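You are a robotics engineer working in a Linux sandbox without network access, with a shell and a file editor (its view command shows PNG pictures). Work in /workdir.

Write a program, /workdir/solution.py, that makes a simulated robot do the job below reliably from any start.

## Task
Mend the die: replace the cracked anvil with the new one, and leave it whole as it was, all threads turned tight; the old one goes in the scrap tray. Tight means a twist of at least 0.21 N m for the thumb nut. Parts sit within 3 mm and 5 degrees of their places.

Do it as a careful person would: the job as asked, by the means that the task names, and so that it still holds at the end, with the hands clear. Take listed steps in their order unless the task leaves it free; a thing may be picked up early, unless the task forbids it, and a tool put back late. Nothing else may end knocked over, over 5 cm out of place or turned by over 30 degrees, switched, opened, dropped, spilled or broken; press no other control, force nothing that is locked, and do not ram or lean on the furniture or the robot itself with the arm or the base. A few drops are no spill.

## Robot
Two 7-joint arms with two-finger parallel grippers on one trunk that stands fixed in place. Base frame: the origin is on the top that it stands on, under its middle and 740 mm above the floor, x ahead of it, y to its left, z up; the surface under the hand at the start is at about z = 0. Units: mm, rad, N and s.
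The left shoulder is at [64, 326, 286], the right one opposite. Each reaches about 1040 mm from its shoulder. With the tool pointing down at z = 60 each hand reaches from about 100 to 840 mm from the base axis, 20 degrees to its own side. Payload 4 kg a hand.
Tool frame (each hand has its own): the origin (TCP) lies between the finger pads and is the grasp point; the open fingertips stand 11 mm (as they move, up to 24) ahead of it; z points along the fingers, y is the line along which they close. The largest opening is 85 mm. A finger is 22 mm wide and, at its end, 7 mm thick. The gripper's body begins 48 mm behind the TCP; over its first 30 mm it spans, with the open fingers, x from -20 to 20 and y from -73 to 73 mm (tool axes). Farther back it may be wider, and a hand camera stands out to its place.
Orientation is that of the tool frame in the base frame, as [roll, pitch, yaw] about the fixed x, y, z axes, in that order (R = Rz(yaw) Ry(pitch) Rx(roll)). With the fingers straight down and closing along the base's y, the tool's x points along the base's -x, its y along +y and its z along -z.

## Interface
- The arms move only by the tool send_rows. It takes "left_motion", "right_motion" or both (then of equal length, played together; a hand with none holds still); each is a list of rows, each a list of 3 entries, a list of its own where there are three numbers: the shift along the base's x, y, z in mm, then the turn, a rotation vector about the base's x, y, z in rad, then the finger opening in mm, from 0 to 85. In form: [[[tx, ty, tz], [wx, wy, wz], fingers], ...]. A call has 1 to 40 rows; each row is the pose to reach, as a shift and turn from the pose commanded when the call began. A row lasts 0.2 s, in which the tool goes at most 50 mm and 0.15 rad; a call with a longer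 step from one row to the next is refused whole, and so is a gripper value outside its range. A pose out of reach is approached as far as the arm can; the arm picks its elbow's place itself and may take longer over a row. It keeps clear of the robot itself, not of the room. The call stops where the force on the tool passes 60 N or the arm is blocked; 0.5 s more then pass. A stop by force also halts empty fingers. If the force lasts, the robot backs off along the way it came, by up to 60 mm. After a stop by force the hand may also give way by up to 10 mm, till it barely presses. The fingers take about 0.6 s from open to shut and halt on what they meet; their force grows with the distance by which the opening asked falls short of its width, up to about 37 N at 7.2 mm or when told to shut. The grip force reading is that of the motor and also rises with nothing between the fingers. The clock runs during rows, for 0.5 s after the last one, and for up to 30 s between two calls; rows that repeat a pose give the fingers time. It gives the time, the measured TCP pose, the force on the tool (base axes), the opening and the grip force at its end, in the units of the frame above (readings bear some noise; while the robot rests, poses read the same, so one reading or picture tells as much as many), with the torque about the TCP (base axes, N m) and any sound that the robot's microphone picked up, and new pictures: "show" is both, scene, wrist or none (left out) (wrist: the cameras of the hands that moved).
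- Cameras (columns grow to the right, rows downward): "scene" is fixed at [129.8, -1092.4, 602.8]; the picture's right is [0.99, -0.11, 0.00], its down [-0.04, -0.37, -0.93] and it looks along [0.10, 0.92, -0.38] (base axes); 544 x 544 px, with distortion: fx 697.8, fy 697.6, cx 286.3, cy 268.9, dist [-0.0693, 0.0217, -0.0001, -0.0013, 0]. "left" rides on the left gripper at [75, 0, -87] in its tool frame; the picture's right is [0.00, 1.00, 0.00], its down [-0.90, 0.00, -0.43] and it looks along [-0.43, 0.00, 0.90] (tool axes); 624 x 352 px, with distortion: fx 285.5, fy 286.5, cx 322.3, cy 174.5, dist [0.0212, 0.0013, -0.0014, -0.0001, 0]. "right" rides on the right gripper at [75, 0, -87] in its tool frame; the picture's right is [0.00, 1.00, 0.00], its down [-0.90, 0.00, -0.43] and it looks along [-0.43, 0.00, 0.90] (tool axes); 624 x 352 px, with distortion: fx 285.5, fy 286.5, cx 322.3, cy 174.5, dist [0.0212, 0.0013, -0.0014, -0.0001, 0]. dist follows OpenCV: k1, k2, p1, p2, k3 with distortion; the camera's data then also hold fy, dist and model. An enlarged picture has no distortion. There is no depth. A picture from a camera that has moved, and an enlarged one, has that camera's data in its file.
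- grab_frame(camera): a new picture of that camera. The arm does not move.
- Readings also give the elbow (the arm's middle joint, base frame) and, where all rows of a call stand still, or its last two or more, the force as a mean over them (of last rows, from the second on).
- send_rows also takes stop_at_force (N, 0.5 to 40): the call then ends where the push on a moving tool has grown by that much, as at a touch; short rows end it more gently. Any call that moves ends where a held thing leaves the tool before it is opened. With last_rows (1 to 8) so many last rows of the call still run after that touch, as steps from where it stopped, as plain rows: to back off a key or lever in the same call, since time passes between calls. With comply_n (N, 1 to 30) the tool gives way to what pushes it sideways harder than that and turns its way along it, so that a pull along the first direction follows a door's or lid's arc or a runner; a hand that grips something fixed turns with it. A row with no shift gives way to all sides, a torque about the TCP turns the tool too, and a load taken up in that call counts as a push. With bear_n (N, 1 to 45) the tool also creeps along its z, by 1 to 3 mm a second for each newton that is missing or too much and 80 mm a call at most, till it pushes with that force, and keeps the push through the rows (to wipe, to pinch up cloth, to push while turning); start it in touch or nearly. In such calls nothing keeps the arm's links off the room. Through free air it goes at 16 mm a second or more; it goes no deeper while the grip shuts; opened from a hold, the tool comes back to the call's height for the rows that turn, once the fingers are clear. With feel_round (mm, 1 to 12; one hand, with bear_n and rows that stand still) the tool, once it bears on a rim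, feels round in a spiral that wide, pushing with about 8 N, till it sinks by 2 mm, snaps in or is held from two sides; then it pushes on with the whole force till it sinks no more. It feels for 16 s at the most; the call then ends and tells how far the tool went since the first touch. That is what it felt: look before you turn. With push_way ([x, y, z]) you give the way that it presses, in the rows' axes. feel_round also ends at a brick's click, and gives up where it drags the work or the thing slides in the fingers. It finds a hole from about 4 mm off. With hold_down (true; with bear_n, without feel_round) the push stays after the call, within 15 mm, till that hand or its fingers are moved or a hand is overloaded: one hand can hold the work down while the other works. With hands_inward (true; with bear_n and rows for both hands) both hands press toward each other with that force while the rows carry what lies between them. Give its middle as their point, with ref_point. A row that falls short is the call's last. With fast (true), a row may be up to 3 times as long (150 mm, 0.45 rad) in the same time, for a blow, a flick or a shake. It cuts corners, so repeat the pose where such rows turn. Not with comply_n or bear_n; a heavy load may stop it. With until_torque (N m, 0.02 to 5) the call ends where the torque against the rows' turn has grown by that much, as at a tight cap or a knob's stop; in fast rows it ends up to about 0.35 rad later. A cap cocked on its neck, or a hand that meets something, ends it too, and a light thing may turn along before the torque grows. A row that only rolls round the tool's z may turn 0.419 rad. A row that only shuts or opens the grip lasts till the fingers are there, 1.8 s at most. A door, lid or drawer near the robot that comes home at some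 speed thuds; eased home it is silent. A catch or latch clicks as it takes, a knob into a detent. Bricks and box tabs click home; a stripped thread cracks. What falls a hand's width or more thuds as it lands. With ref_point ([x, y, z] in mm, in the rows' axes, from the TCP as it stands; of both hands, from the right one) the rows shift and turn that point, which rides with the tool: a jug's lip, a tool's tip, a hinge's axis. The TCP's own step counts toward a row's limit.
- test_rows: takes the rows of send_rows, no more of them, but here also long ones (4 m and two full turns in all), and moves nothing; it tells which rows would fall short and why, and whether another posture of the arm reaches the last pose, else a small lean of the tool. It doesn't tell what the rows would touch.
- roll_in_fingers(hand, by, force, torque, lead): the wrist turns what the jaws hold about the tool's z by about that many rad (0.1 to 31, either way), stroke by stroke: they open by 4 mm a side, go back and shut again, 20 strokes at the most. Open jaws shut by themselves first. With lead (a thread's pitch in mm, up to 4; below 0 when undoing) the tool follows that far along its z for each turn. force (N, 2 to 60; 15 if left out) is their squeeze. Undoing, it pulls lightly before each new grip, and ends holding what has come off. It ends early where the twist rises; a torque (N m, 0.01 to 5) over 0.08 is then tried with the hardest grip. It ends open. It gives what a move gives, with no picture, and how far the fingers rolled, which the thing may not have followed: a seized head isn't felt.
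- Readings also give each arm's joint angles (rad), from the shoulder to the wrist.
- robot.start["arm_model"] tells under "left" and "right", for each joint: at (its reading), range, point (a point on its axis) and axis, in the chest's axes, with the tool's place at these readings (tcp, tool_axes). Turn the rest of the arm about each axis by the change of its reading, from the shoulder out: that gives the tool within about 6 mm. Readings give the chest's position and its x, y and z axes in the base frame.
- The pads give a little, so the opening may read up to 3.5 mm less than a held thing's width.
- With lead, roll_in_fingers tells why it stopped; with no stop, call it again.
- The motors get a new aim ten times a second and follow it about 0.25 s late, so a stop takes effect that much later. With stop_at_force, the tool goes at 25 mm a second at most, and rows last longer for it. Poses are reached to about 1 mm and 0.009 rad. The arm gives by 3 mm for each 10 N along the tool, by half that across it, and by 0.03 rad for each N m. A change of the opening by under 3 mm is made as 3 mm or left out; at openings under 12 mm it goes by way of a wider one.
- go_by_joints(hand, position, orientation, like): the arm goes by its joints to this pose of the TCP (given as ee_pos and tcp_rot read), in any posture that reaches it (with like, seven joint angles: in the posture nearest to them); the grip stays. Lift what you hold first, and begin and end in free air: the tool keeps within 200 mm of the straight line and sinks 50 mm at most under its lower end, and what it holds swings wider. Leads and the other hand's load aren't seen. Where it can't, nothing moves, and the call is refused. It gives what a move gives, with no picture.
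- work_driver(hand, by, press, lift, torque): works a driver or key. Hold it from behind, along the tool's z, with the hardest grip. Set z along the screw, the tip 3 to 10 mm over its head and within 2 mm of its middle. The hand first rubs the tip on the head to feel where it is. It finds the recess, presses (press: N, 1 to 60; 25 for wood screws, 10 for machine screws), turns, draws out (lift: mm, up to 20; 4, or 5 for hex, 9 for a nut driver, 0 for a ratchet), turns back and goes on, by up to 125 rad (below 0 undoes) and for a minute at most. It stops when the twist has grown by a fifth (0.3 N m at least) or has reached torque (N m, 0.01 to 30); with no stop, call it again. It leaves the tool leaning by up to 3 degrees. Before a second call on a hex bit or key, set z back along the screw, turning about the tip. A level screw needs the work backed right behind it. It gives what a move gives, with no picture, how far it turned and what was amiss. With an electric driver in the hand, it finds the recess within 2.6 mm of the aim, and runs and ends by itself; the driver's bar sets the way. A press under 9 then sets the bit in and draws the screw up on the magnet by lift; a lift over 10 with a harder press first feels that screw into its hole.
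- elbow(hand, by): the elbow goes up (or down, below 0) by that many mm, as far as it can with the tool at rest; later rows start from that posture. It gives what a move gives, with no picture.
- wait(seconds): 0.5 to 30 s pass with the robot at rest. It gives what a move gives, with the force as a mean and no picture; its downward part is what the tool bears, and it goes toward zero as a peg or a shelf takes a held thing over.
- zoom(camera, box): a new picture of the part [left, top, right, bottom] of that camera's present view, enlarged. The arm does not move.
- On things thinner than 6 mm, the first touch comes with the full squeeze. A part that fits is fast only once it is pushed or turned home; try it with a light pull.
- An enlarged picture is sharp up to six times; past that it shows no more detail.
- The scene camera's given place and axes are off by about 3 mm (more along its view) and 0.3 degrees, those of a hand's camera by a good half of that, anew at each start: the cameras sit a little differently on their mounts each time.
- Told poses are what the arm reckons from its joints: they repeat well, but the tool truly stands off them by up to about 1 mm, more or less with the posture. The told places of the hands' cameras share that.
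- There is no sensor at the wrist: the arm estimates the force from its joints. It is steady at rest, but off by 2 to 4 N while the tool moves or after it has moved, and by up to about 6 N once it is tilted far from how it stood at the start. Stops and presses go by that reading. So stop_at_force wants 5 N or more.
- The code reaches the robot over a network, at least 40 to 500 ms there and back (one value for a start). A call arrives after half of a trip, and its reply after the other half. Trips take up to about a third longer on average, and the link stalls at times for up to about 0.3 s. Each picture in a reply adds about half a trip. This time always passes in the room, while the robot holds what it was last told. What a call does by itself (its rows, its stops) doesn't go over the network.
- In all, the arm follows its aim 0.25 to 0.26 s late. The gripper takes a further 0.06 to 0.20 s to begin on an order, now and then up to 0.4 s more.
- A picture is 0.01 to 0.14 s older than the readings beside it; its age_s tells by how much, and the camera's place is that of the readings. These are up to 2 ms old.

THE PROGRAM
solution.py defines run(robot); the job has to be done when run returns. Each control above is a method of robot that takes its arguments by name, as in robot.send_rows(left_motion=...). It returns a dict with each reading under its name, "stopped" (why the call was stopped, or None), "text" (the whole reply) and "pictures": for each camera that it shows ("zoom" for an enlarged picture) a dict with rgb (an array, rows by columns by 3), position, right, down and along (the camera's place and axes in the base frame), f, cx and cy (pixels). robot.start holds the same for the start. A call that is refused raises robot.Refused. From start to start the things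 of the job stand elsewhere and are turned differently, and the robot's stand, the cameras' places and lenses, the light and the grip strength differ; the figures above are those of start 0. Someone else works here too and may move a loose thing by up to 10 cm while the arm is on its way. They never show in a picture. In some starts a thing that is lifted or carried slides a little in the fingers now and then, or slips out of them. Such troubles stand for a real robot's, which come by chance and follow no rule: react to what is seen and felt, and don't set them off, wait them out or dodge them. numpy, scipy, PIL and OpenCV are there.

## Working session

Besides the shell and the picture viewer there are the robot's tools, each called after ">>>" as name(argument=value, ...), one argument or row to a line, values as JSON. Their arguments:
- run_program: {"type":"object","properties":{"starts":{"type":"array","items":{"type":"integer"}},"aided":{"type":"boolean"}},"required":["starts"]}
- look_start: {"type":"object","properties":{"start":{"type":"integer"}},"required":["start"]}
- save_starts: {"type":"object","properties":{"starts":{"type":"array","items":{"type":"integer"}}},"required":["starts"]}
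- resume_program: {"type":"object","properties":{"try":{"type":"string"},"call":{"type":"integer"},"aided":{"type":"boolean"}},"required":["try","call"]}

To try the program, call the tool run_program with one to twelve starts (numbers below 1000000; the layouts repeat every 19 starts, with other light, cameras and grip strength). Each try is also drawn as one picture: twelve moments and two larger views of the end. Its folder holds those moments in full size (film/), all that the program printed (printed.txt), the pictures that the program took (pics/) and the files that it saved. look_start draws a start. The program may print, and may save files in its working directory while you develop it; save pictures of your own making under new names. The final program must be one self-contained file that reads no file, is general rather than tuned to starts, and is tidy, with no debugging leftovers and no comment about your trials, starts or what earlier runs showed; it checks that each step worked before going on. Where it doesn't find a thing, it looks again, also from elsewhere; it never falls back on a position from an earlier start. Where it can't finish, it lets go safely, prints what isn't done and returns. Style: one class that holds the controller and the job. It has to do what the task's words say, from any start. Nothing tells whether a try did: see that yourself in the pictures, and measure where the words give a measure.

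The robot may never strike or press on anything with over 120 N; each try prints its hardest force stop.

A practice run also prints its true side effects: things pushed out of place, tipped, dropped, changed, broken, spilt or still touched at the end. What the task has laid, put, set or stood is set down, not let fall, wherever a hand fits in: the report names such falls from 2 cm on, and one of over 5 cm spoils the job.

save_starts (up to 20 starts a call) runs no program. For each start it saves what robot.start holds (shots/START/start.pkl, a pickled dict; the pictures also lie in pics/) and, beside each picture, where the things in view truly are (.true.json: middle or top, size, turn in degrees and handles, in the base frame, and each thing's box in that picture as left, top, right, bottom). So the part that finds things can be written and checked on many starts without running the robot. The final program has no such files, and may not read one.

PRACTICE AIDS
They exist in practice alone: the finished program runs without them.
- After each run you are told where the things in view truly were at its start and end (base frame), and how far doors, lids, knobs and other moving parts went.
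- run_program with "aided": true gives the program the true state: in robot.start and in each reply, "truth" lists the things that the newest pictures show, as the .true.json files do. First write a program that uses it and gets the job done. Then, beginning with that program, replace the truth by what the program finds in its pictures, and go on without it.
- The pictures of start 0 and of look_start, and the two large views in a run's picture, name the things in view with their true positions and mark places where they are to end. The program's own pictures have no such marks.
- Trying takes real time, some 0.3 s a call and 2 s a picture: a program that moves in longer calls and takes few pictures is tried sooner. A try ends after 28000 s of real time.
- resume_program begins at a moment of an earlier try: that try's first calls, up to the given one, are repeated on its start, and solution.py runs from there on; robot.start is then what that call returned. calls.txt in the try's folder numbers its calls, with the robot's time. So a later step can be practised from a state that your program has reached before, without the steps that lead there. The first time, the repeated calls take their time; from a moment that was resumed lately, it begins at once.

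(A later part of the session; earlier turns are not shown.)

```bash
cd /workdir && sed -n 1,420p src/d_class.py
```

```text
# ---------------------------------------------------------------- the job

TIGHTENING_TORQUE = 0.45
CHECKING_TORQUE = 0.38
SEAT_TOLERANCE = 3.5
GOOD_MATCH = 0.5
SURE_MATCH = 0.55
SHINY_MATCH = 0.42
ATTEMPTS = 15
OUT_OF_REACH = "out of reach"


def thing(name, form, seat=None):
    """Something on the bench; seat is where it belongs in the frame of the die's shoe.

    pose is None while it is lost, and doubtful while it has not been seen from close by.
    undisturbed marks the parts on the die that nothing can have moved, and fell those that came
    to rest by slipping from the fingers.  false_leads are places where it only seemed to be.
    """
    return SimpleNamespace(name=name, shape=form, seat=seat, pose=None, last_pose=pose_at(400), false_leads=[],
                           doubtful=False, fell=False, on_die=False, undisturbed=False)


class DieMender:
    """Drives the arms, keeps track of the things on the bench and does the job."""

    def __init__(self, robot):
        self.robot = robot
        self.reading = robot.start
        self.lenses = robot.start["pictures"]
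        self.hand = "right"
        self.aims = {hand: self.tool(hand) for hand in SIDES}
        self.openings = dict.fromkeys(SIDES, 85)
        self.mount_errors = {}
        self.held = self.grip = self.width = None
        self.dice = np.random.default_rng(0)
        self.whim = np.zeros(3)
        self.free = np.zeros(MAP_PLACES.shape[:2], bool)
        self.foreign = np.zeros(MAP_PLACES.shape[:2], bool)
        self.clutter = np.zeros(MAP_PLACES.shape[:2], np.float32)

        self.body = thing("robot", ROBOT_BODY)
        self.body.pose = np.eye(4)
        self.shoe = thing("die", SHOE, np.eye(4))
        self.tray = thing("scrap tray", TRAY)
        self.leaflet = thing("leaflet", LEAFLET)
        self.old_anvil = thing("cracked anvil", OLD_ANVIL, pose_at(z=16))
        self.new_anvil = thing("new anvil", NEW_ANVIL, pose_at(z=16))
        self.stripper = thing("stripper plate", STRIPPER, pose_at(z=34))
        self.punch = thing("punch plate", PUNCH, pose_at(z=56))
        self.springs = [thing(f"spring {k}", SPRING, pose_at(x, z=40)) for k, x in enumerate(PILLARS, 1)]
        self.nuts = [thing(f"thumb nut {k}", NUT, pose_at(x, z=86)) for k, x in enumerate(PILLARS, 1)]
        self.stack = [self.stripper, *self.springs, self.punch, *self.nuts]
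        for part in (self.old_anvil, *self.stack):
            part.on_die = part.undisturbed = True
        self.things = [self.body, self.tray, self.shoe, self.leaflet, self.old_anvil, self.new_anvil, *self.stack]

    # ------------------------------------------------------------ controller

    @property
    def aim(self):
        """The pose last commanded to the working hand."""
        return self.aims[self.hand]

    @property
    def gap(self):
        return self.reading[f"{self.hand}_finger_gap"]

    def tool(self, hand=None):
        """The measured pose of a hand."""
        hand = hand or self.hand
        return pose_at(*self.reading[f"{hand}_ee_pos"], *self.reading[f"{hand}_tcp_rot"][::-1])

    def command(self, control, ends_at=None, **arguments):
        """Runs a control of the robot and returns why it stopped early, if it did."""
        self.reading = getattr(self.robot, control)(**arguments)
        stopped = self.reading["stopped"] or (OUT_OF_REACH if OUT_OF_REACH in self.reading["text"] else None)
        self.aims[self.hand] = self.tool() if stopped or ends_at is None else ends_at
        if self.held:
            self.held.pose = self.tool() @ self.grip
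            if self.gap < self.width - 4.5:
                part, self.held = self.held, None
                part.fell = True
                self.lose(part)
                raise RuntimeError(f"the {part.name} slipped out of the fingers")
        return stopped

    def send(self, rows, ends_at, **options):
        return self.command("send_rows", ends_at, **{f"{self.hand}_motion": rows}, **options)

    def follow(self, waypoints, pace=35.0, **options):
        """Moves through the waypoints by at most pace mm a row; returns why it stopped, if it did."""
        poses = [self.aim]
        for waypoint in waypoints:
            start, step = poses[-1], between(poses[-1], waypoint)
            count = int(max(np.linalg.norm(step[:3]) / pace, np.linalg.norm(step[3:]) / 0.125)) + 1
            poses += [nudged(start, step * k / count) for k in range(1, count + 1)]
        for first in range(1, len(poses), 40):
            batch = poses[first:first + 40]
            stopped = self.send(as_rows(self.aim, batch, self.openings[self.hand]), batch[-1], **options)
            if stopped:
                return stopped
        return None

    def probe(self, goal, limit, pace=5.0):
        """Goes straight to the goal unless the push grows by limit first; tells if it did."""
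        start, step = self.aim, between(self.aim, goal)
        stopped = self.follow([goal], pace, stop_at_force=limit)
        if stopped and "row's line" in self.reading["text"]:
            share = between(start, self.tool())[:3] @ step[:3] / max(step[:3] @ step[:3], 1.0)
            self.aims[self.hand] = nudged(start, step * share)
        return stopped not in (None, OUT_OF_REACH)

    def slide(self, height, limit, pace=5.0):
        """Probes straight up or down by this much."""
        return self.probe(shifted(self.aim, height * UP), limit, pace)

    def set_fingers(self, opening):
        self.openings[self.hand] = min(opening, 85)
        self.follow([self.aim])

    def twist(self):
        """The tool's twist from the arm's bearing, on the side of the circle where the wrist is wound."""
        wound = SIDES[self.hand] * sum(self.reading[f"{self.hand}_joint angles"][4::2])
        return wound + wrap(polar(self.hand, self.aim)[2] - wound)

    def roll_to(self, twist, lead=0.0):
        """Rolls the upright tool to this twist, following a thread of this pitch."""
        angle = twist - self.twist()
        step = np.r_[lead * angle / (2 * PI) * UP, -angle * self.aim[:3, 2]]
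        count = int(abs(angle) / 0.4) + 1
        rows = [[(step[:3] * k / count).tolist(), (step[3:] * k / count).tolist(), self.openings[self.hand]]
                for k in range(1, count + 1)]
        stopped = self.send(rows, nudged(self.aim, step))
        if stopped:
            raise RuntimeError(f"the wrist was stopped: {stopped}")

    # ------------------------------------------------------------ getting about

    def placed_things(self, ignore=()):
        return [item for item in self.things
                if item.pose is not None and item is not self.held and all(item is not other for other in ignore)]

    def die_things(self):
        return [self.shoe] + [item for item in self.things if item.on_die]

    def relief(self, margin, ignore=(), clutter=True):
        """Map of how high things stand, each widened by the margin."""
        heights = self.clutter * clutter
        for item in self.placed_things(ignore):
            points = apply(item.pose, item.shape.cloud)
            col, row = np.rint(cells(points)).astype(int).clip(0, np.array(heights.shape[::-1]) - 1).T
            np.maximum.at(heights, (row, col), points[:, 2].astype(np.float32))
        return cv2.dilate(cv2.morphologyEx(heights, cv2.MORPH_CLOSE, SQUARE), disc(round(margin / CELL)))

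    def safe_relief(self, margin=12, ignore=()):
        """The relief that the hand keeps over on its way."""
        return np.maximum(self.relief(margin, ignore) + 10, 38)

    def hand_cloud(self, opening=None):
        """Points all over the working hand and what it holds, in the tool frame."""
        cloud = hand_shape(round(self.gap if opening is None else opening)).cloud
        return np.r_[cloud, apply(self.grip, self.held.shape.cloud)] if self.held else cloud

    @staticmethod
    def headroom(pose, cloud, relief):
        points = apply(pose, cloud)
        return np.min(points[:, 2] - sample(relief, cells(points)))

    def route(self, goal, bulge, cloud, relief):
        """Poses that swing round the shoulder to the goal, lifted over what stands in the way."""
        start, end = polar(self.hand, self.aim), polar(self.hand, goal)
        start[2] = self.twist()
        change = end - start
        count = int(max((apart(self.aim, goal) + 2 * abs(bulge)) / 22,
                        np.linalg.norm([change[0] + change[2], *change[3:]]) / 0.11)) + 1
        track = np.linspace(start, end, count + 1)
        track[:, 1] += bulge * np.sin(np.linspace(0, PI, count + 1))
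        poses = [from_polar(self.hand, *point) for point in track]
        lowest = maximum_filter1d([-self.headroom(pose, cloud, relief) for pose in poses], 3)
        lowest[[0, -1]] = np.maximum(lowest[[0, -1]], [self.aim[2, 3], goal[2, 3]])
        return [shifted(pose, height * UP) for pose, height in zip(poses, taut(lowest))]

    def clear_route(self, goal, opening, relief):
        """The lowest route over the relief to the goal that the arm can follow, or None."""
        cloud = np.r_[self.hand_cloud(), self.hand_cloud(None if self.held else opening)]
        routes = []
        for bulge in (0, -60, 60, -130, 130, -220, 220) if apart(self.aim, goal) > 60 else (0,):
            poses = self.route(goal, bulge, cloud, relief)
            if all(effort(self.hand, pose) < np.inf for pose in poses[2:] + poses[-1:]):
                routes.append((max(pose[2, 3] for pose in poses) + abs(bulge) / 2, poses))
        for _, poses in sorted(routes, key=lambda entry: entry[0]):
            rows = as_rows(self.aim, poses[:-1:max(3, len(poses) // 12)] + poses[-1:], opening)
            if "fall short" not in self.robot.test_rows(**{f"{self.hand}_motion": rows})["text"]:
                return poses
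        return None

    def rise(self):
        """Takes the hand straight up, well over all that stands on the bench."""
        self.follow([shifted(self.aim, max(0, 420 - self.aim[2, 3]) * UP)])

    def go_by_joints(self, tool):
        """Takes the raised hand to an upright pose, with the arm in its plain posture."""
        side = SIDES[self.hand]
        bearing, _, twist, _, _ = polar(self.hand, tool)
        self.command("go_by_joints", hand=self.hand, position=tool[:3, 3].tolist(), orientation=[PI, 0, yaw_of(tool)],
                     like=[side * bearing, 0.3, 0, 1.3, 0, 1.6, side * twist])

    def untangle(self):
        """Takes the empty hand up and out to its own side, by joints, into the plain posture."""
        self.rise()
        self.go_by_joints(out_of_the_way(self.hand))

    def mind_posture(self):
        """Rights a flipped or overwound wrist, and raises a sagging elbow, which might touch something."""
        if self.reading[f"{self.hand}_joint angles"][5] < 0 and not self.held:
            self.untangle()
        if abs(self.twist()) > TWIST_LIMIT + 0.02:
            self.roll_to(np.sign(self.twist()) * (TWIST_LIMIT - 0.05))
        sag = plain_posture(self.hand, self.aim)[1] - self.reading[f"{self.hand}_elbow"][2]
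        if sag > 60:
            self.command("elbow", hand=self.hand, by=float(sag))

    def travel(self, goal, opening=85):
        """Goes through free air to the goal, or as low over it as is clear; tells if there was a way."""
        self.mind_posture()
        opening = 0 if self.held else opening
        poses = self.clear_route(goal, opening, self.safe_relief())
        if poses is None and self.headroom(self.aim, self.hand_cloud(85), self.safe_relief()) < -60:
            opening = min(opening, self.openings[self.hand])
            poses = (self.clear_route(goal, opening, self.safe_relief(2))
                     or self.clear_route(goal, opening, self.safe_relief(2, [self.body])))
        if poses is None:
            return False
        if opening > self.gap + 3 and self.headroom(self.aim, self.hand_cloud(opening), self.relief(4)) < 0:
            self.follow(poses[:2])
            poses = poses[1:]
        self.openings[self.hand] = opening
        for stretch in (poses + poses[-1:], poses[-1:]):
            stopped = self.follow(stretch)
            if stopped:
                raise RuntimeError(f"the arm was stopped on its way: {stopped}")
            if not self.retrim():
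                break
        return True

    def retrim(self):
        """Brings the aim in line with the hand at rest in free air; tells if they were far apart."""
        drift = between(self.aim, self.tool())
        far = np.linalg.norm(drift[:3]) > 2.2 or np.linalg.norm(drift[3:]) > 0.015
        self.aims[self.hand] = nudged(self.aim, drift * (1 if far else 0.3))
        return far

    def go_over(self, goal, height, opening=85):
        if goal is None or not self.travel(shifted(goal, height * UP), opening):
            raise RuntimeError("no clear way for the arm")

    def withdraw(self):
        """Takes the working hand up and out to its own side."""
        if not any(self.travel(out_of_the_way(self.hand, distance)) for distance in (390, 330, 450)):
            raise RuntimeError("no clear way for the arm")

    def use(self, hand):
        """Makes this the working hand, with the other one out of its way."""
        if hand != self.hand:
            self.withdraw()
            self.hand = hand
        if hand not in self.mount_errors and self.shoe.pose is not None:
            self.calibrate()

    def nearest_hand(self, *places):
        """The hand that works most easily over these places."""
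        def strain(hand):
            distances = [np.linalg.norm(place[:2] - SHOULDERS[hand][:2]) for place in places]
            return np.maximum(0, np.abs(np.subtract(distances, 470)) - 130).sum() + 15 * (hand != self.hand)
        return min(SIDES, key=strain)

    # ------------------------------------------------------------ looking

    def look(self, item=None):
        """A picture from the working hand, enlarged on the item if one is given."""
        lens = as_view(self.lenses[self.hand])
        frame = np.array(lens.rgb.shape[1::-1])
        low, high = np.zeros(2), frame
        if item:
            pixels = project(lens, apply(item.pose, item.shape.corners), self.tool() @ CAMERA_IN_TOOL)
            low, high = (pixels.min(0) - 30).clip(0, frame), (pixels.max(0) + 30).clip(0, frame)
            size = frame * np.clip(max((high - low) / frame), 0.33, 1.0)
            low = ((low + high - size) / 2).clip(0, frame - size)
            high = low + size
        box = [int(value) for value in (*low, *high)]
        view = as_view(self.robot.zoom(camera=self.hand, box=box)["pictures"]["zoom"])
        view.camera = nudged(view.camera, self.mount_errors.get(self.hand, np.zeros(6)), view.camera[:3, :3])
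        view.fine = view.rgb.astype(np.float32)
        view.colours = colour_masks(view.rgb)
        view.colours["floor"] &= item is None
        border = 1.8 * pixels_per_mm(view, self.tool()[:3, 3])
        view.fingers = grown(silhouette(view, hand_shape(round(self.gap)).solids[:4], self.tool()), border)
        view.covered = view.fingers.copy()
        if self.held:
            view.covered |= grown(silhouette(view, self.held.shape.solids, self.held.pose), 2 * border)
        return view

    def peer(self, point, distance, twist, pitch=0.0):
        """Points the camera at a place from about this distance, twist and pitch; tells if it could."""
        bearing = polar(self.hand, pose_at(*point, roll=PI))[0]
        cloud, relief = self.hand_cloud(85), self.safe_relief()
        options = []
        for turn, tip, farther, ahead in itertools.product(
                (0, -0.4, 0.4, -0.9, 0.9, -1.6, 1.6), (0, -0.25, 0.25, -0.55, 0.55), (0, -25, 50), (0, -40, 40)):
            target = apply(CAMERA_IN_TOOL, [0, ahead, distance + farther])
            tool = pose_at(*point, bearing + twist + turn, pitch + tip, PI) @ pose_at(*-target)
            cost = effort(self.hand, tool) / 4 + abs(turn) + 4 * abs(tip) + abs(farther) / 40 + abs(ahead) / 60
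            if cost < np.inf:
                options.append((cost, tool))
        options.sort(key=lambda option: option[0])
        clear = (tool for _, tool in options if self.headroom(tool, cloud, relief) > -15)
        return any(self.travel(tool) for tool in itertools.islice(clear, 8))

    def look_around(self, point, distance, item=None):
        """Pictures of a place from all sides that the arm can get to."""
        twists = np.array([2.3, 0.8, -0.8, -2.3]) * (1 if self.twist() > 0 else -1)
        views = [self.look(item) for twist in twists if self.peer(point, distance, twist)]
        if not views:
            raise RuntimeError("no way to get a look")
        return views

    def hidden_in(self, view, ignore=()):
        """The pixels that show the hand or known things."""
        known = np.zeros_like(view.covered)
        for item in self.placed_things(ignore):
            known |= silhouette(view, item.shape.solids, item.pose)
        return view.covered | grown(known, 3)

    def evidence(self, view, item):
        """How each pixel speaks for showing this thing: from 1 for its colour to -1 for the bench."""
        shade, own = view.colours["shade"], view.colours[item.shape.colour]
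        weights = np.where(view.colours["bench"], np.where(shade < 0.6, -0.4, -1.0), 0.3)
        blind = view.covered | view.colours["floor"]
        for other in self.placed_things([item]):
            known = grown(silhouette(view, other.shape.solids, other.pose), 3)
            weights[known] = -0.3
            if other is self.shoe and item is self.new_anvil and known.any() and not self.stripper.on_die:
                blind |= known & (shade < 1.25 * np.median(shade[known]))
            elif other is self.body or other is self.leaflet or other.shape.colour == item.shape.colour:
                blind |= known
        return np.where(blind, 0, np.where(own, 1, weights)).astype(np.float32)

    def is_guided(self, part, pose):
        """Whether a part in this pose is on its seat, or over it on the pillars or in the pocket."""
        offset = np.linalg.inv(self.shoe.pose @ part.seat) @ pose
        return bool(apart(offset, np.eye(4)) < 2.5 and tilt_of(offset) < 0.08
                    and (part.shape.round or abs(np.sin(yaw_of(offset))) < 0.06)
                    and -2.5 < offset[2, 3] < self.guided_length(part) - 2)

    def implausibility(self, part, pose, relief):
        """How far, up to 8 mm, a part in this pose would float in the air or be buried in the relief."""
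        if self.shoe.pose is not None and self.is_guided(part, pose):
            return 0
        floating = self.headroom(pose, part.shape.cloud, relief)
        buried = -self.headroom(pose, part.shape.cloud, cv2.erode(relief, disc(4))) - 8
        return np.clip(max(floating, buried, -apply(pose, part.shape.corners)[:, 2].min()), 0, 8)

    def candidates(self, item, views, attitudes=(np.eye(4),), heights=(0,)):
        """(score, pose) pairs, best first, for where a thing may be in the views."""
        evidence = [self.evidence(view, item) for view in views]
        relief, found = self.relief(2, [item]), []
        for fit, pose in match_silhouette(views, evidence, item.shape, attitudes, heights, relief):
            if item is not self.leaflet and pose[:3, 0] @ item.last_pose[:3, 0] < 0:
                pose = pose @ pose_at(yaw=PI)
            middle = apply(pose, [item.shape.middle])
            fit -= 0.2 * sample(self.foreign, cells(middle))[0]
            fit -= any(np.linalg.norm(middle - lead) < 45 for lead in item.false_leads)
            if len(attitudes) > 1 and fit > 0.45:
                fit -= 0.015 * self.implausibility(item, pose, relief)
            if fit > 0.45:
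                found.append((fit - apart(pose, item.last_pose) / 2500, pose))
        return distinct(item.shape, found)

    def fallen_candidates(self, part, views):
        """The candidates for a part that may lie any way up, on the bench or on the die."""
        heights = {0, TRAY_FLOOR, POCKET_RIM} | {round(item.seat[2, 3] + item.shape.height)
                                                 for item in self.die_things()[1:] if item is not part}
        return self.candidates(part, views, part.shape.attitudes, sorted(heights))

    def spot(self, item, views):
        """Places a lost thing roughly where the views show it; tells if they do."""
        if item is self.shoe:
            return self.spot_die(views)
        found = self.candidates(item, views) if item.seat is None else self.fallen_candidates(item, views)
        if found:
            item.pose, item.doubtful = found[0][1], item.seat is not None
        return bool(found)

    def spot_die(self, views):
        """Places the die and what sits on it by its topmost plate; tells if the views show it."""
        marker = next((plate for plate in (self.punch, self.stripper) if plate.on_die), self.shoe)
        for _, pose in self.candidates(marker, views, heights=marker.seat[2, 3:])[:1]:
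            self.shoe.pose = pose @ np.linalg.inv(marker.seat)
            for part in self.die_things()[1:]:
                part.pose = shifted(self.shoe.pose @ part.seat, max(0, part.last_pose[2, 3] - part.seat[2, 3]) * UP)
        return self.shoe.pose is not None

    def match(self, views, items, spread, axes=np.eye(3), mount_error=np.zeros(6)):
        """Fits the items, as one body, to the edges: the share that matches, their motion and the camera's.

        spread is the likely error along and about the axes.  It may go on with that of the camera's
        mount, for which mount_error is a first guess.
        """
        points = np.concatenate([apply(item.pose, item.shape.rim_points) for item in items])
        ways = np.concatenate([item.shape.rim_ways @ item.pose[:3, :3].T for item in items])
        frame = pose_at(*points.mean(0))
        frame[:3, :3] = axes
        spread = np.pad(np.array(spread, float), (0, 12 - len(spread)))

        def motion(state):
            return nudged(frame, state[:6], axes) @ np.linalg.inv(frame)
```

```bash
cd /workdir && sed -n 421,820p src/d_class.py
```

```text
        def attempt(state):
            moved, seen, rims = apply(motion(state), points), [], []
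            for view in views:
                mask = view.fingers if items[0] is self.held else view.covered
                shows = ~sample(np.pad(mask[4:-4, 4:-4], 4, constant_values=True), project(view, moved), True)
                for item in self.placed_things(items):
                    shows &= ~blocked(moved, view.camera[:3, 3], item.shape, item.pose)
                for item in items:
                    shows &= ~blocked(moved, view.camera[:3, 3], item.shape, motion(state) @ item.pose)
                if shows.sum() >= 20:
                    seen.append(view)
                    rims.append((points[shows], ways[shows]))
            return match_edges(seen, rims, frame, spread, state) if seen else (state, 0.0)

        stride = np.r_[np.full(3, 5.0), np.full(3, 7 / np.linalg.norm(points - points.mean(0), axis=1).max())]
        counts = np.floor(2 * spread[:6] / stride).astype(int)
        starts = sorted(itertools.product(*(range(-n, n + 1) for n in counts)), key=np.linalg.norm)
        state, share = np.zeros(12), 0.0
        for start in starts[:250]:
            state, share = max((state, share), attempt(np.r_[start * stride, mount_error]), key=lambda r: r[1])
            if share > 0.85:
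                break
        state, share = attempt(state)
        return share, motion(state), state[6:]

    def measure(self, views, part, spread, axes=np.eye(3)):
        """Corrects the pose of a part from its edges; tells if they matched."""
        share, motion, _ = self.match(views, [part], spread, axes)
        if share > GOOD_MATCH:
            part.pose = motion @ part.pose
        return share > GOOD_MATCH

    def measure_die(self, views, spread=(6, 6, 0.3, 0, 0, 0.04), mount_error=np.zeros(6)):
        """Corrects the pose of the die, and returns the error of the camera's mount."""
        items = [self.shoe] + [item for item in self.things if item.undisturbed]
        share, motion, mount_error = self.match(views, items, spread, mount_error=mount_error)
        if share < GOOD_MATCH:
            self.lose(self.shoe)
            raise RuntimeError("the die is not where it was")
        for item in self.die_things():
            item.pose = motion @ item.pose
        return mount_error

    def measure_grip(self):
        """Finds how the held part sits between the fingers; tells if it could be made out."""
        part, views, axes = self.held, [self.look(self.held)], self.tool()[:3, :3]
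        firm = self.match(views, [part], (2, 0.4, 0.15, 0, 0.002, 0), axes)
        slid = self.match(views, [part], (5, 0.4, 5, 0, 0.15, 0), axes)
        share, motion, _ = firm if firm[0] > slid[0] - 0.1 else slid
        if share < GOOD_MATCH:
            self.set_fingers(0)
            return False
        part.pose = motion @ part.pose
        self.grip = np.linalg.inv(self.tool()) @ part.pose
        return True

    def calibrate(self):
        """Finds how the camera sits on the working hand from views of the die from all sides."""
        views = self.look_around(apply(self.shoe.pose, [0, 0, 55]), 220, self.shoe)
        places = []
        for view in views:
            self.measure_die([view], (8, 8, 2.5, 0, 0, 0.04))
            places += list(self.shoe.pose[:3, 3])
        slopes = np.concatenate([np.c_[np.eye(3, 2), -view.camera[:3, :3]] for view in views])
        x, y, *offset = np.linalg.solve(slopes.T @ slopes + np.diag([0, 0, 0.05, 0.05, 0.05]), slopes.T @ places)
        for item in self.die_things()[::-1]:
            item.pose = shifted(item.pose, (x, y, 0) - self.shoe.pose[:3, 3])
        spread = (3, 3, 0, 0, 0, 0.02, 2, 2, 2, 0.004, 0.004, 0.004)
        self.mount_errors[self.hand] = self.measure_die(views, spread, np.r_[offset, 0, 0, 0])

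    def map_bench(self, views):
        """Notes where the bench is bare, and how high the unknown things on it may stand."""
        def seen(masks, height=0.0):
            return np.any([on_map(view, mask, height) for view, mask in zip(views, masks)], axis=0)

        other = [opened(~view.colours["bench"] & ~self.hidden_in(view)) for view in views]
        green = [view.colours["bench"] & ~view.covered for view in views]
        bare = seen(green)
        taken = opened(seen(other) & ~bare)
        self.free = (self.free | bare) & ~taken
        self.foreign &= ~bare
        self.clutter[bare | (self.relief(4, clutter=False) > 0)] = 0
        if len(views) > 1:
            taken = opened(taken & ~seen([view.colours["floor"] for view in views]))
            for height in (16, 35, 70, 110, 280):
                self.clutter[taken] = height
                taken &= ~seen(green, height)

    def overview(self, ahead):
        """Pictures of the whole bench from both hands, held high and this far ahead."""
        views = []
        for self.hand in SIDES:
            self.openings[self.hand] = 85
            self.rise()
        for self.hand in sorted(SIDES, key=lambda hand: SIDES[hand] * self.tool(hand)[1, 3]):
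            side = SIDES[self.hand]
            self.go_by_joints(pose_at(ahead, -300 * side, 460, -side * PI / 2, 0, PI))
        for self.hand in SIDES:
            for shift in (250, -250):
                views.append(self.look())
                self.follow([shifted(self.aim, [0, shift * SIDES[self.hand], 0])])
        return views

    def survey(self):
        """Finds the tray, the die, the leaflet and the new anvil, and maps the bench."""
        views = []
        for ahead in (450, 580, 330):
            views += self.overview(ahead)
            for item in self.things[1:]:
                item.pose = None
            self.spot(self.tray, views)
            if self.spot_die(views):
                if self.spot(self.leaflet, views) and (np.linalg.inv(self.leaflet.pose) @ self.shoe.pose)[1, 3] > 0:
                    self.leaflet.pose = self.leaflet.pose @ pose_at(yaw=PI)
                self.new_anvil.pose = next((pose for _, pose in self.candidates(self.new_anvil, views)), None)
            if all(item.pose is not None for item in self.things):
                break
        if self.shoe.pose is None:
            raise RuntimeError("the die is not to be seen")
        self.map_bench(views)
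        self.foreign = self.clutter > 0
        first = self.nearest_hand(*(nut.pose[:3, 3] for nut in self.nuts))
        self.hand, = set(SIDES) - {first}
        self.use(first)

    def lose(self, item):
        """Forgets where a thing is, and with the die, where the parts on it are."""
        for lost in self.die_things() if item is self.shoe else [item]:
            lost.last_pose, lost.pose = lost.pose, None
        item.on_die = item.undisturbed = False

    def is_gone(self, item, views):
        """Whether the views show bare bench where a thing should be."""
        bare = []
        for view in views:
            inside = silhouette(view, item.shape.solids, item.pose) & ~self.hidden_in(view, [item])
            bare += list(view.colours["bench"][inside] & (view.colours["shade"][inside] > 0.7))
        return len(bare) > 200 and np.mean(bare) > (0.7 if item is self.new_anvil else 0.5)

    def take_stock(self, place, distance=340):
        """Looks over the bench round a place, finds again what has moved or fallen there and maps it anew."""
        views = self.look_around(np.r_[place[:2], 0], distance)
        for item in self.placed_things([self.body]):
            if not item.on_die and self.is_gone(item, views):
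                self.lose(item)
        for item in self.things:
            if item.doubtful and item.pose is not None and apart(item.pose, pose_at(*place[:2])) < 200:
                item.last_pose = item.pose
                self.spot(item, views)
            elif item.pose is None and not item.on_die:
                self.spot(item, views)
        self.map_bench(views)

    def find(self, item):
        """Makes sure that a thing has a place, by looking for it in a widening round if it is lost."""
        for offset, distance in [((0, 0), 340), ((0, 0), 480)] + [(step, 420) for step in ring(220, corners=6)]:
            place = item.last_pose[:2, 3] + offset
            if item.pose is None and np.linalg.norm(place - (450, 0)) < 600:
                self.use(self.nearest_hand(place))
                with contextlib.suppress(RuntimeError):
                    self.take_stock(place, distance)
        if item.pose is None:
            item.false_leads.clear()
            raise RuntimeError(f"the {item.name} is not to be found")

    def examine(self, part, tool):
        """Looks from close by, with the hand turned as in this pose, where exactly an upright part is."""
        if not self.peer(apply(part.pose, [0, 0, part.shape.height]), 185, *polar(self.hand, tool)[2:4]):
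            raise RuntimeError(f"no way to look at the {part.name}")
        if part.on_die or part is self.shoe:
            self.measure_die([self.look(self.shoe)])
        else:
            self.confirm(part, 5)

    def confirm(self, part, leeway):
        """Corrects the pose of an upright part by about this much at most, unless something hides it."""
        points, eye = apply(part.pose, part.shape.rim_points), (self.tool() @ CAMERA_IN_TOOL)[:3, 3]
        hidden = [blocked(points, eye, item.shape, item.pose) for item in self.placed_things([part])]
        if np.any(hidden, axis=0).mean() < 0.4:
            spread = (leeway, leeway, 0.3, 0, 0, 0 if part.shape.round else leeway / 50)
            part.doubtful = not self.measure([self.look(part)], part, spread)
            if part.doubtful:
                raise RuntimeError(f"the {part.name} is not where it was")

    def by_its_punch(self, pose, views):
        """This pose of the punch plate, or the one turned over if the punch clearly shows on the other face."""
        lies = pose, pose @ pose_at(z=46, roll=PI)
        signs = [sum(punch_shows(view, lie, self.hidden_in(view, [self.punch])) for view in views) for lie in lies]
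        return lies[int(signs[1] > signs[0] + 1500)]

    def likeliest_lie(self, part, views):
        """Of the lies of a part near its last pose, the one whose outline and edges suit the views best."""
        trials, relief, middle = [], self.relief(2, [part]), pose_at(*part.shape.middle)
        needed = SHINY_MATCH if part is self.new_anvil else SURE_MATCH

        def attempt(outline, pose):
            part.pose = tidied(part.shape, pose)
            share, motion, _ = self.match(views, [part], (2, 2, 2, 0.04, 0.04, 0.04))
            pose = motion @ part.pose
            rims = apply(pose, part.shape.rim_points)
            in_sight = 1 - np.mean([blocked(rims, view.camera[:3, 3], part.shape, pose) for view in views])
            merit = outline / 2 + share + in_sight * (share - GOOD_MATCH) - self.implausibility(part, pose, relief) / 30
            proof = share + max(0, outline - 0.8)
            trials.append(SimpleNamespace(merit=merit, outline=outline, proof=proof, pose=pose))
            trials.sort(key=lambda trial: -trial.merit)

        found = [entry for entry in self.fallen_candidates(part, views) if apart(entry[1], part.last_pose) < 60]
        for outline, pose in found[:20] + [(0.4, part.last_pose)]:
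            attempt(outline, pose)
        for (outline, pose), roll, sink in itertools.product(found[:1], (0, PI), (0, 3, 6)):
            level_lie = pose_at(*(pose @ middle)[:3, 3] - sink * UP, yaw_of(pose), 0, roll)
            attempt(outline - 0.1, level_lie @ np.linalg.inv(middle))
        for _ in range(300):
            if trials[0].proof > needed + 0.07:
                break
            parent = self.dice.choice(trials[:12])
            jolt = self.dice.normal(0, [3.5] * 3 + [6 / np.ptp(part.shape.corners)] * 3)
            attempt(parent.outline, nudged(parent.pose @ middle, jolt) @ np.linalg.inv(middle))
        return next((trial.pose for trial in trials if trial.proof > needed), None)

    def inspect(self, part):
        """Finds exactly how a doubtful part lies, whichever way up, from close views all round it."""
        if not part.doubtful:
            return
        part.last_pose, middle = part.pose, apply(part.pose, part.shape.middle)
        self.use(self.nearest_hand(middle))
        views = self.look_around(middle, 210, part)
        pose = self.likeliest_lie(part, views)
        if pose is None:
            part.false_leads = [*part.false_leads[-2:], middle]
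            part.pose, part.on_die = None, False
            raise RuntimeError(f"the {part.name} is not where it seemed to be")
        part.pose = tidied(part.shape, self.by_its_punch(pose, views) if part is self.punch else pose)
        part.doubtful, part.on_die, part.false_leads = False, self.is_guided(part, part.pose), []
        for view in views:
            self.map_bench([view])

    # ------------------------------------------------------------ choosing poses

    def guided_length(self, part):
        """How far the part slides along the pillars, or into the pocket, on its way to its seat."""
        if part is self.old_anvil or part is self.new_anvil:
            return POCKET_RIM - part.seat[2, 3]
        return STUD_TOP - part.seat[2, 3] - (16 if part is self.punch else 0)

    def over_its_seat(self, part):
        """How high a part on the die stands over its seat."""
        return part.pose[2, 3] - (self.shoe.pose @ part.seat)[2, 3]

    def cheapest(self, options, cloud, relief):
        """Of (cost, tool pose) pairs, the cheapest that the arm reaches and that is clear."""
        for cost, tool in sorted(options, key=lambda option: option[0] + self.whim @ option[1][:3, 0]):
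            if cost < np.inf and self.headroom(tool, cloud, relief) > -0.5:
                return cost, tool
        return np.inf, None

    def at_seat(self, part, hand, grip, width, relief):
        """The cost and the best tool pose for putting a part that is held thus on its seat."""
        options = []
        for turn in np.arange(16) * PI / 8 if part.shape.round else (0, PI):
            tool = self.shoe.pose @ part.seat @ pose_at(yaw=turn) @ np.linalg.inv(grip)
            reversed_plate = turn > 0 and (part is self.stripper or part is self.punch)
            twisting = abs(polar(hand, tool)[2] - polar(hand, part.pose @ np.linalg.inv(grip))[2])
            cost = effort(hand, tool, self.guided_length(part) + 15) + 4 * reversed_plate + 0.2 * twisting
            options.append((cost, tool))
        return self.cheapest(options, hand_shape(round(width) + 10).cloud, relief - 3 * (part is self.held))

    def at_tray(self, part, hand, grip, width, relief):
        """The cost and the best tool pose for setting a part that is held thus down in the tray."""
        options = []
        for turn, pitch in itertools.product(np.arange(16) * PI / 8, np.arange(-6, 7) * 0.15):
            tool = pose_at(yaw=yaw_of(self.tray.pose) + turn, pitch=pitch, roll=PI)
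            for along in (0, -18, 18):
                place = apply(self.tray.pose @ pose_at(yaw=turn), [along, 0, TRAY_FLOOR])
                pose = pose_at(*place) @ standing(part.shape, tool @ grip) @ np.linalg.inv(grip)
                options.append((effort(hand, pose, 45) + 4 * abs(pitch) + abs(along) / 20, pose))
        cloud = np.r_[hand_shape(round(width) + 10).cloud, apply(grip, part.shape.cloud)]
        return self.cheapest(options, cloud, cv2.dilate(relief, disc(3)))

    def held_at(self, onward):
        """The tool pose that takes the held part to the place that onward plans for, or None."""
        return onward(self.held, self.hand, self.grip, self.width, self.relief(4))[1]

    def grasps(self, part, onward, hands):
        """Ways to take a part, best first; the direct ones can take it on to where onward plans for."""
        relief, close_relief = self.relief(4, [part]), self.relief(2, [part])
        rise = self.guided_length(part) + 15 if part.on_die else 45
        options = []
        for hold in part.shape.holds:
            tool, grip = part.pose @ hold.tool, np.linalg.inv(hold.tool)
            if lean_of(tool) > LEAN_LIMIT or part.on_die and not hold.square:
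                continue
            costs = {hand: max(effort(hand, tool, rise), effort(hand, tool @ pose_at(z=-35))) for hand in hands}
            if (min(costs.values()) == np.inf
                    or self.headroom(tool, hand_shape(round(hold.width) + 10).cloud, relief) < -0.3
                    or self.headroom(tool, hand_shape(round(hold.width)).cloud, close_relief) < -0.3):
                continue
            attitude = resting(part.shape, grip, round(hold.width))
            tilt = 2 * PI if attitude is None else off_upright(part.shape, attitude)
            detour = 7 * bool(onward) + 6 * tilt
            for hand, cost in costs.items():
                further = np.inf
                if onward and hold.square and cost < np.inf:
                    further = onward(part, hand, grip, hold.width, relief)[0] / 2
                cost += hold.cost + min(further, detour) + 2.5 * (hand != self.hand)
                cost += 0.05 * abs(polar(hand, tool)[2] - self.twist()) + self.whim @ tool[:3, 0]
                if cost < np.inf:
                    options.append(SimpleNamespace(cost=cost, hand=hand, hold=hold, tilt=tilt, direct=further < detour))
        return sorted(options, key=lambda option: option.cost)

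    def room(self, part):
        """Map of how far the bench is bare, but for this part, around each place."""
        return inset((self.free | (self.relief(8) > self.relief(8, [part]))) & (self.relief(2, [part]) == 0))

    def free_spots(self, attitude, goal):
        """Poses for the held part on bare bench within reach of the goal, best first and unlike each other."""
        part, room = self.held, self.room(self.held)
        places = MAP_PLACES[::6, ::6][room[::6, ::6] > 35]
        cost = np.linalg.norm(places - part.pose[:2, 3], axis=1) + np.linalg.norm(places - goal[:2], axis=1) / 2
        for hand in {self.hand, self.nearest_hand(goal)}:
            cost += 4 * np.maximum(0, np.abs(np.linalg.norm(places - SHOULDERS[hand][:2], axis=1) - 470) - 140)
        beside_die = abs(apply(np.linalg.inv(self.shoe.pose), level(places, 0))[:, :2]) - (90, 48)
        cost += 4 * np.maximum(0, 125 - np.linalg.norm(beside_die.clip(0), axis=1))
        cost += 4 * np.maximum(0, 170 - sample(inset(hull_of(opened(self.free))), cells(places)))
        for column in (np.zeros(3), *SHOULDERS.values()):
            cost += 4 * np.maximum(0, 210 - np.linalg.norm(places - column[:2], axis=1))
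        loose = self.relief(part.shape.corners[:, 1].max() + 10, self.die_things()) > 0
        way = part.pose[:2, 3] + np.linspace(0.2, 0.9, 8)[:, None, None] * (places - part.pose[:2, 3])
        cost += 25 * sample(loose, cells(way)).sum(0)
        outline = part.shape.cloud[::len(part.shape.cloud) // 60]
        options = []
        for turn in np.arange(-3, 5) * PI / 4:
            pose = pose_at(yaw=yaw_of(self.aim) - yaw_of(attitude @ np.linalg.inv(self.grip)) + turn) @ attitude
            space = sample(room, cells(places[:, None] + apply(pose, outline)[:, :2])).min(1)
            price = cost + 20 * abs(turn) - 2 * np.minimum(space, 55)
            options += [(price[k], k, pose) for k in np.flatnonzero(space > 26)]
        cloud, relief = hand_shape(round(self.width) + 10).cloud, self.relief(14)
        if tilt_of(attitude) < 1e-3:
            cloud = np.r_[cloud, hand_shape(85).cloud]
        spots = []
        for price, k, pose in sorted(options, key=lambda option: option[0]):
            pose = shifted(pose, np.r_[places[k], 0])
            tool = pose @ np.linalg.inv(self.grip)
            strain = effort(self.hand, tool, 45) - 5 * lean_of(tool)
            if strain < np.inf and abs(polar(self.hand, tool)[2]) < 2.4 and self.headroom(tool, cloud, relief) > -4:
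                spots.append((price + 40 * strain, pose))
                if len(spots) > 1000:
                    break
        unlike = []
        for _, pose in sorted(spots, key=lambda spot: spot[0]):
            if all(apart(pose, other) > 50 or not np.allclose(pose[:3, :3], other[:3, :3]) for other in unlike):
                unlike.append(pose)
        return unlike

    def leads_on(self, pose, onward):
        """Whether the held part, once stood in this pose, can be taken onward or be turned more upright."""
        part, tilt = self.held, off_upright(self.held.shape, pose)
        if 0.02 < tilt < 1 or onward is None and tilt < 1:
            return True
        held_pose, part.pose = part.pose, pose
        best = self.grasps(part, onward, SIDES)[:1]
        part.pose = held_pose
        return any(choice.direct or choice.tilt < tilt - 0.5 for choice in best)

    def shove_starts(self, part, way, length, others, everything):
        """(cost, tool pose) pairs from which the shut fingers can push a part this way."""
        points, fingers = apply(part.pose, part.shape.cloud), hand_shape(0).cloud
        frame = pose_at(*points.mean(0)[:2], yaw=np.arctan2(way[1], way[0]))
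        x, y, z = apply(np.linalg.inv(frame), points).T

        def clearance(tool):
            return min(self.headroom(shifted(tool, k * way), fingers, others) for k in np.linspace(0, length, 4))

        for aside in (0, 0.6 * y.min(), 0.6 * y.max()):
            rear = x[abs(y - aside) < 14].min()
            top = z[(abs(y - aside) < 7) & (x < rear + 20)].max(initial=0)
            for quarter, pitch in itertools.product(range(4), (0, -0.5, 0.5)):
                tool = frame @ pose_at(rear - 17, aside, 0, quarter * PI / 2, pitch, PI) @ pose_at(z=-fingertips(0))
                height = 1.5 - clearance(tool)
                if height < top - 2.5 and self.headroom(shifted(tool, height * UP), fingers, everything) > 0:
                    yield abs(aside) / 3, shifted(tool, height * UP)
        for flip in (0, PI) if part is self.stripper else ():
            in_window = part.pose @ pose_at(0, 0, 1.5 + fingertips(0), flip, 0, PI)
            if lean_of(in_window) < LEAN_LIMIT and clearance(in_window) > 0:
                yield -15, in_window

    def shoves(self, part):
        """Pushes with the shut fingers that take a part into the open, best first."""
        points, room = apply(part.pose, part.shape.cloud), self.room(part)
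        others, everything = self.relief(2, [part]), self.relief(2)
        fixed = self.relief(2, [item for item in self.things if item.seat is not None and not item.on_die])

        def runs_into(relief, step):
            shares = [np.mean(points[:, 2] + 3 < sample(relief, cells(points + k * step / 6))) for k in range(7)]
            return max(shares) > 1.3 * shares[0] + 0.005

        options = []
        for turn, length in itertools.product(np.arange(16) * PI / 8, (40, 70)):
            way = pose_at(yaw=yaw_of(part.pose) + turn)[:3, 0]
            if runs_into(fixed, length * way):
```

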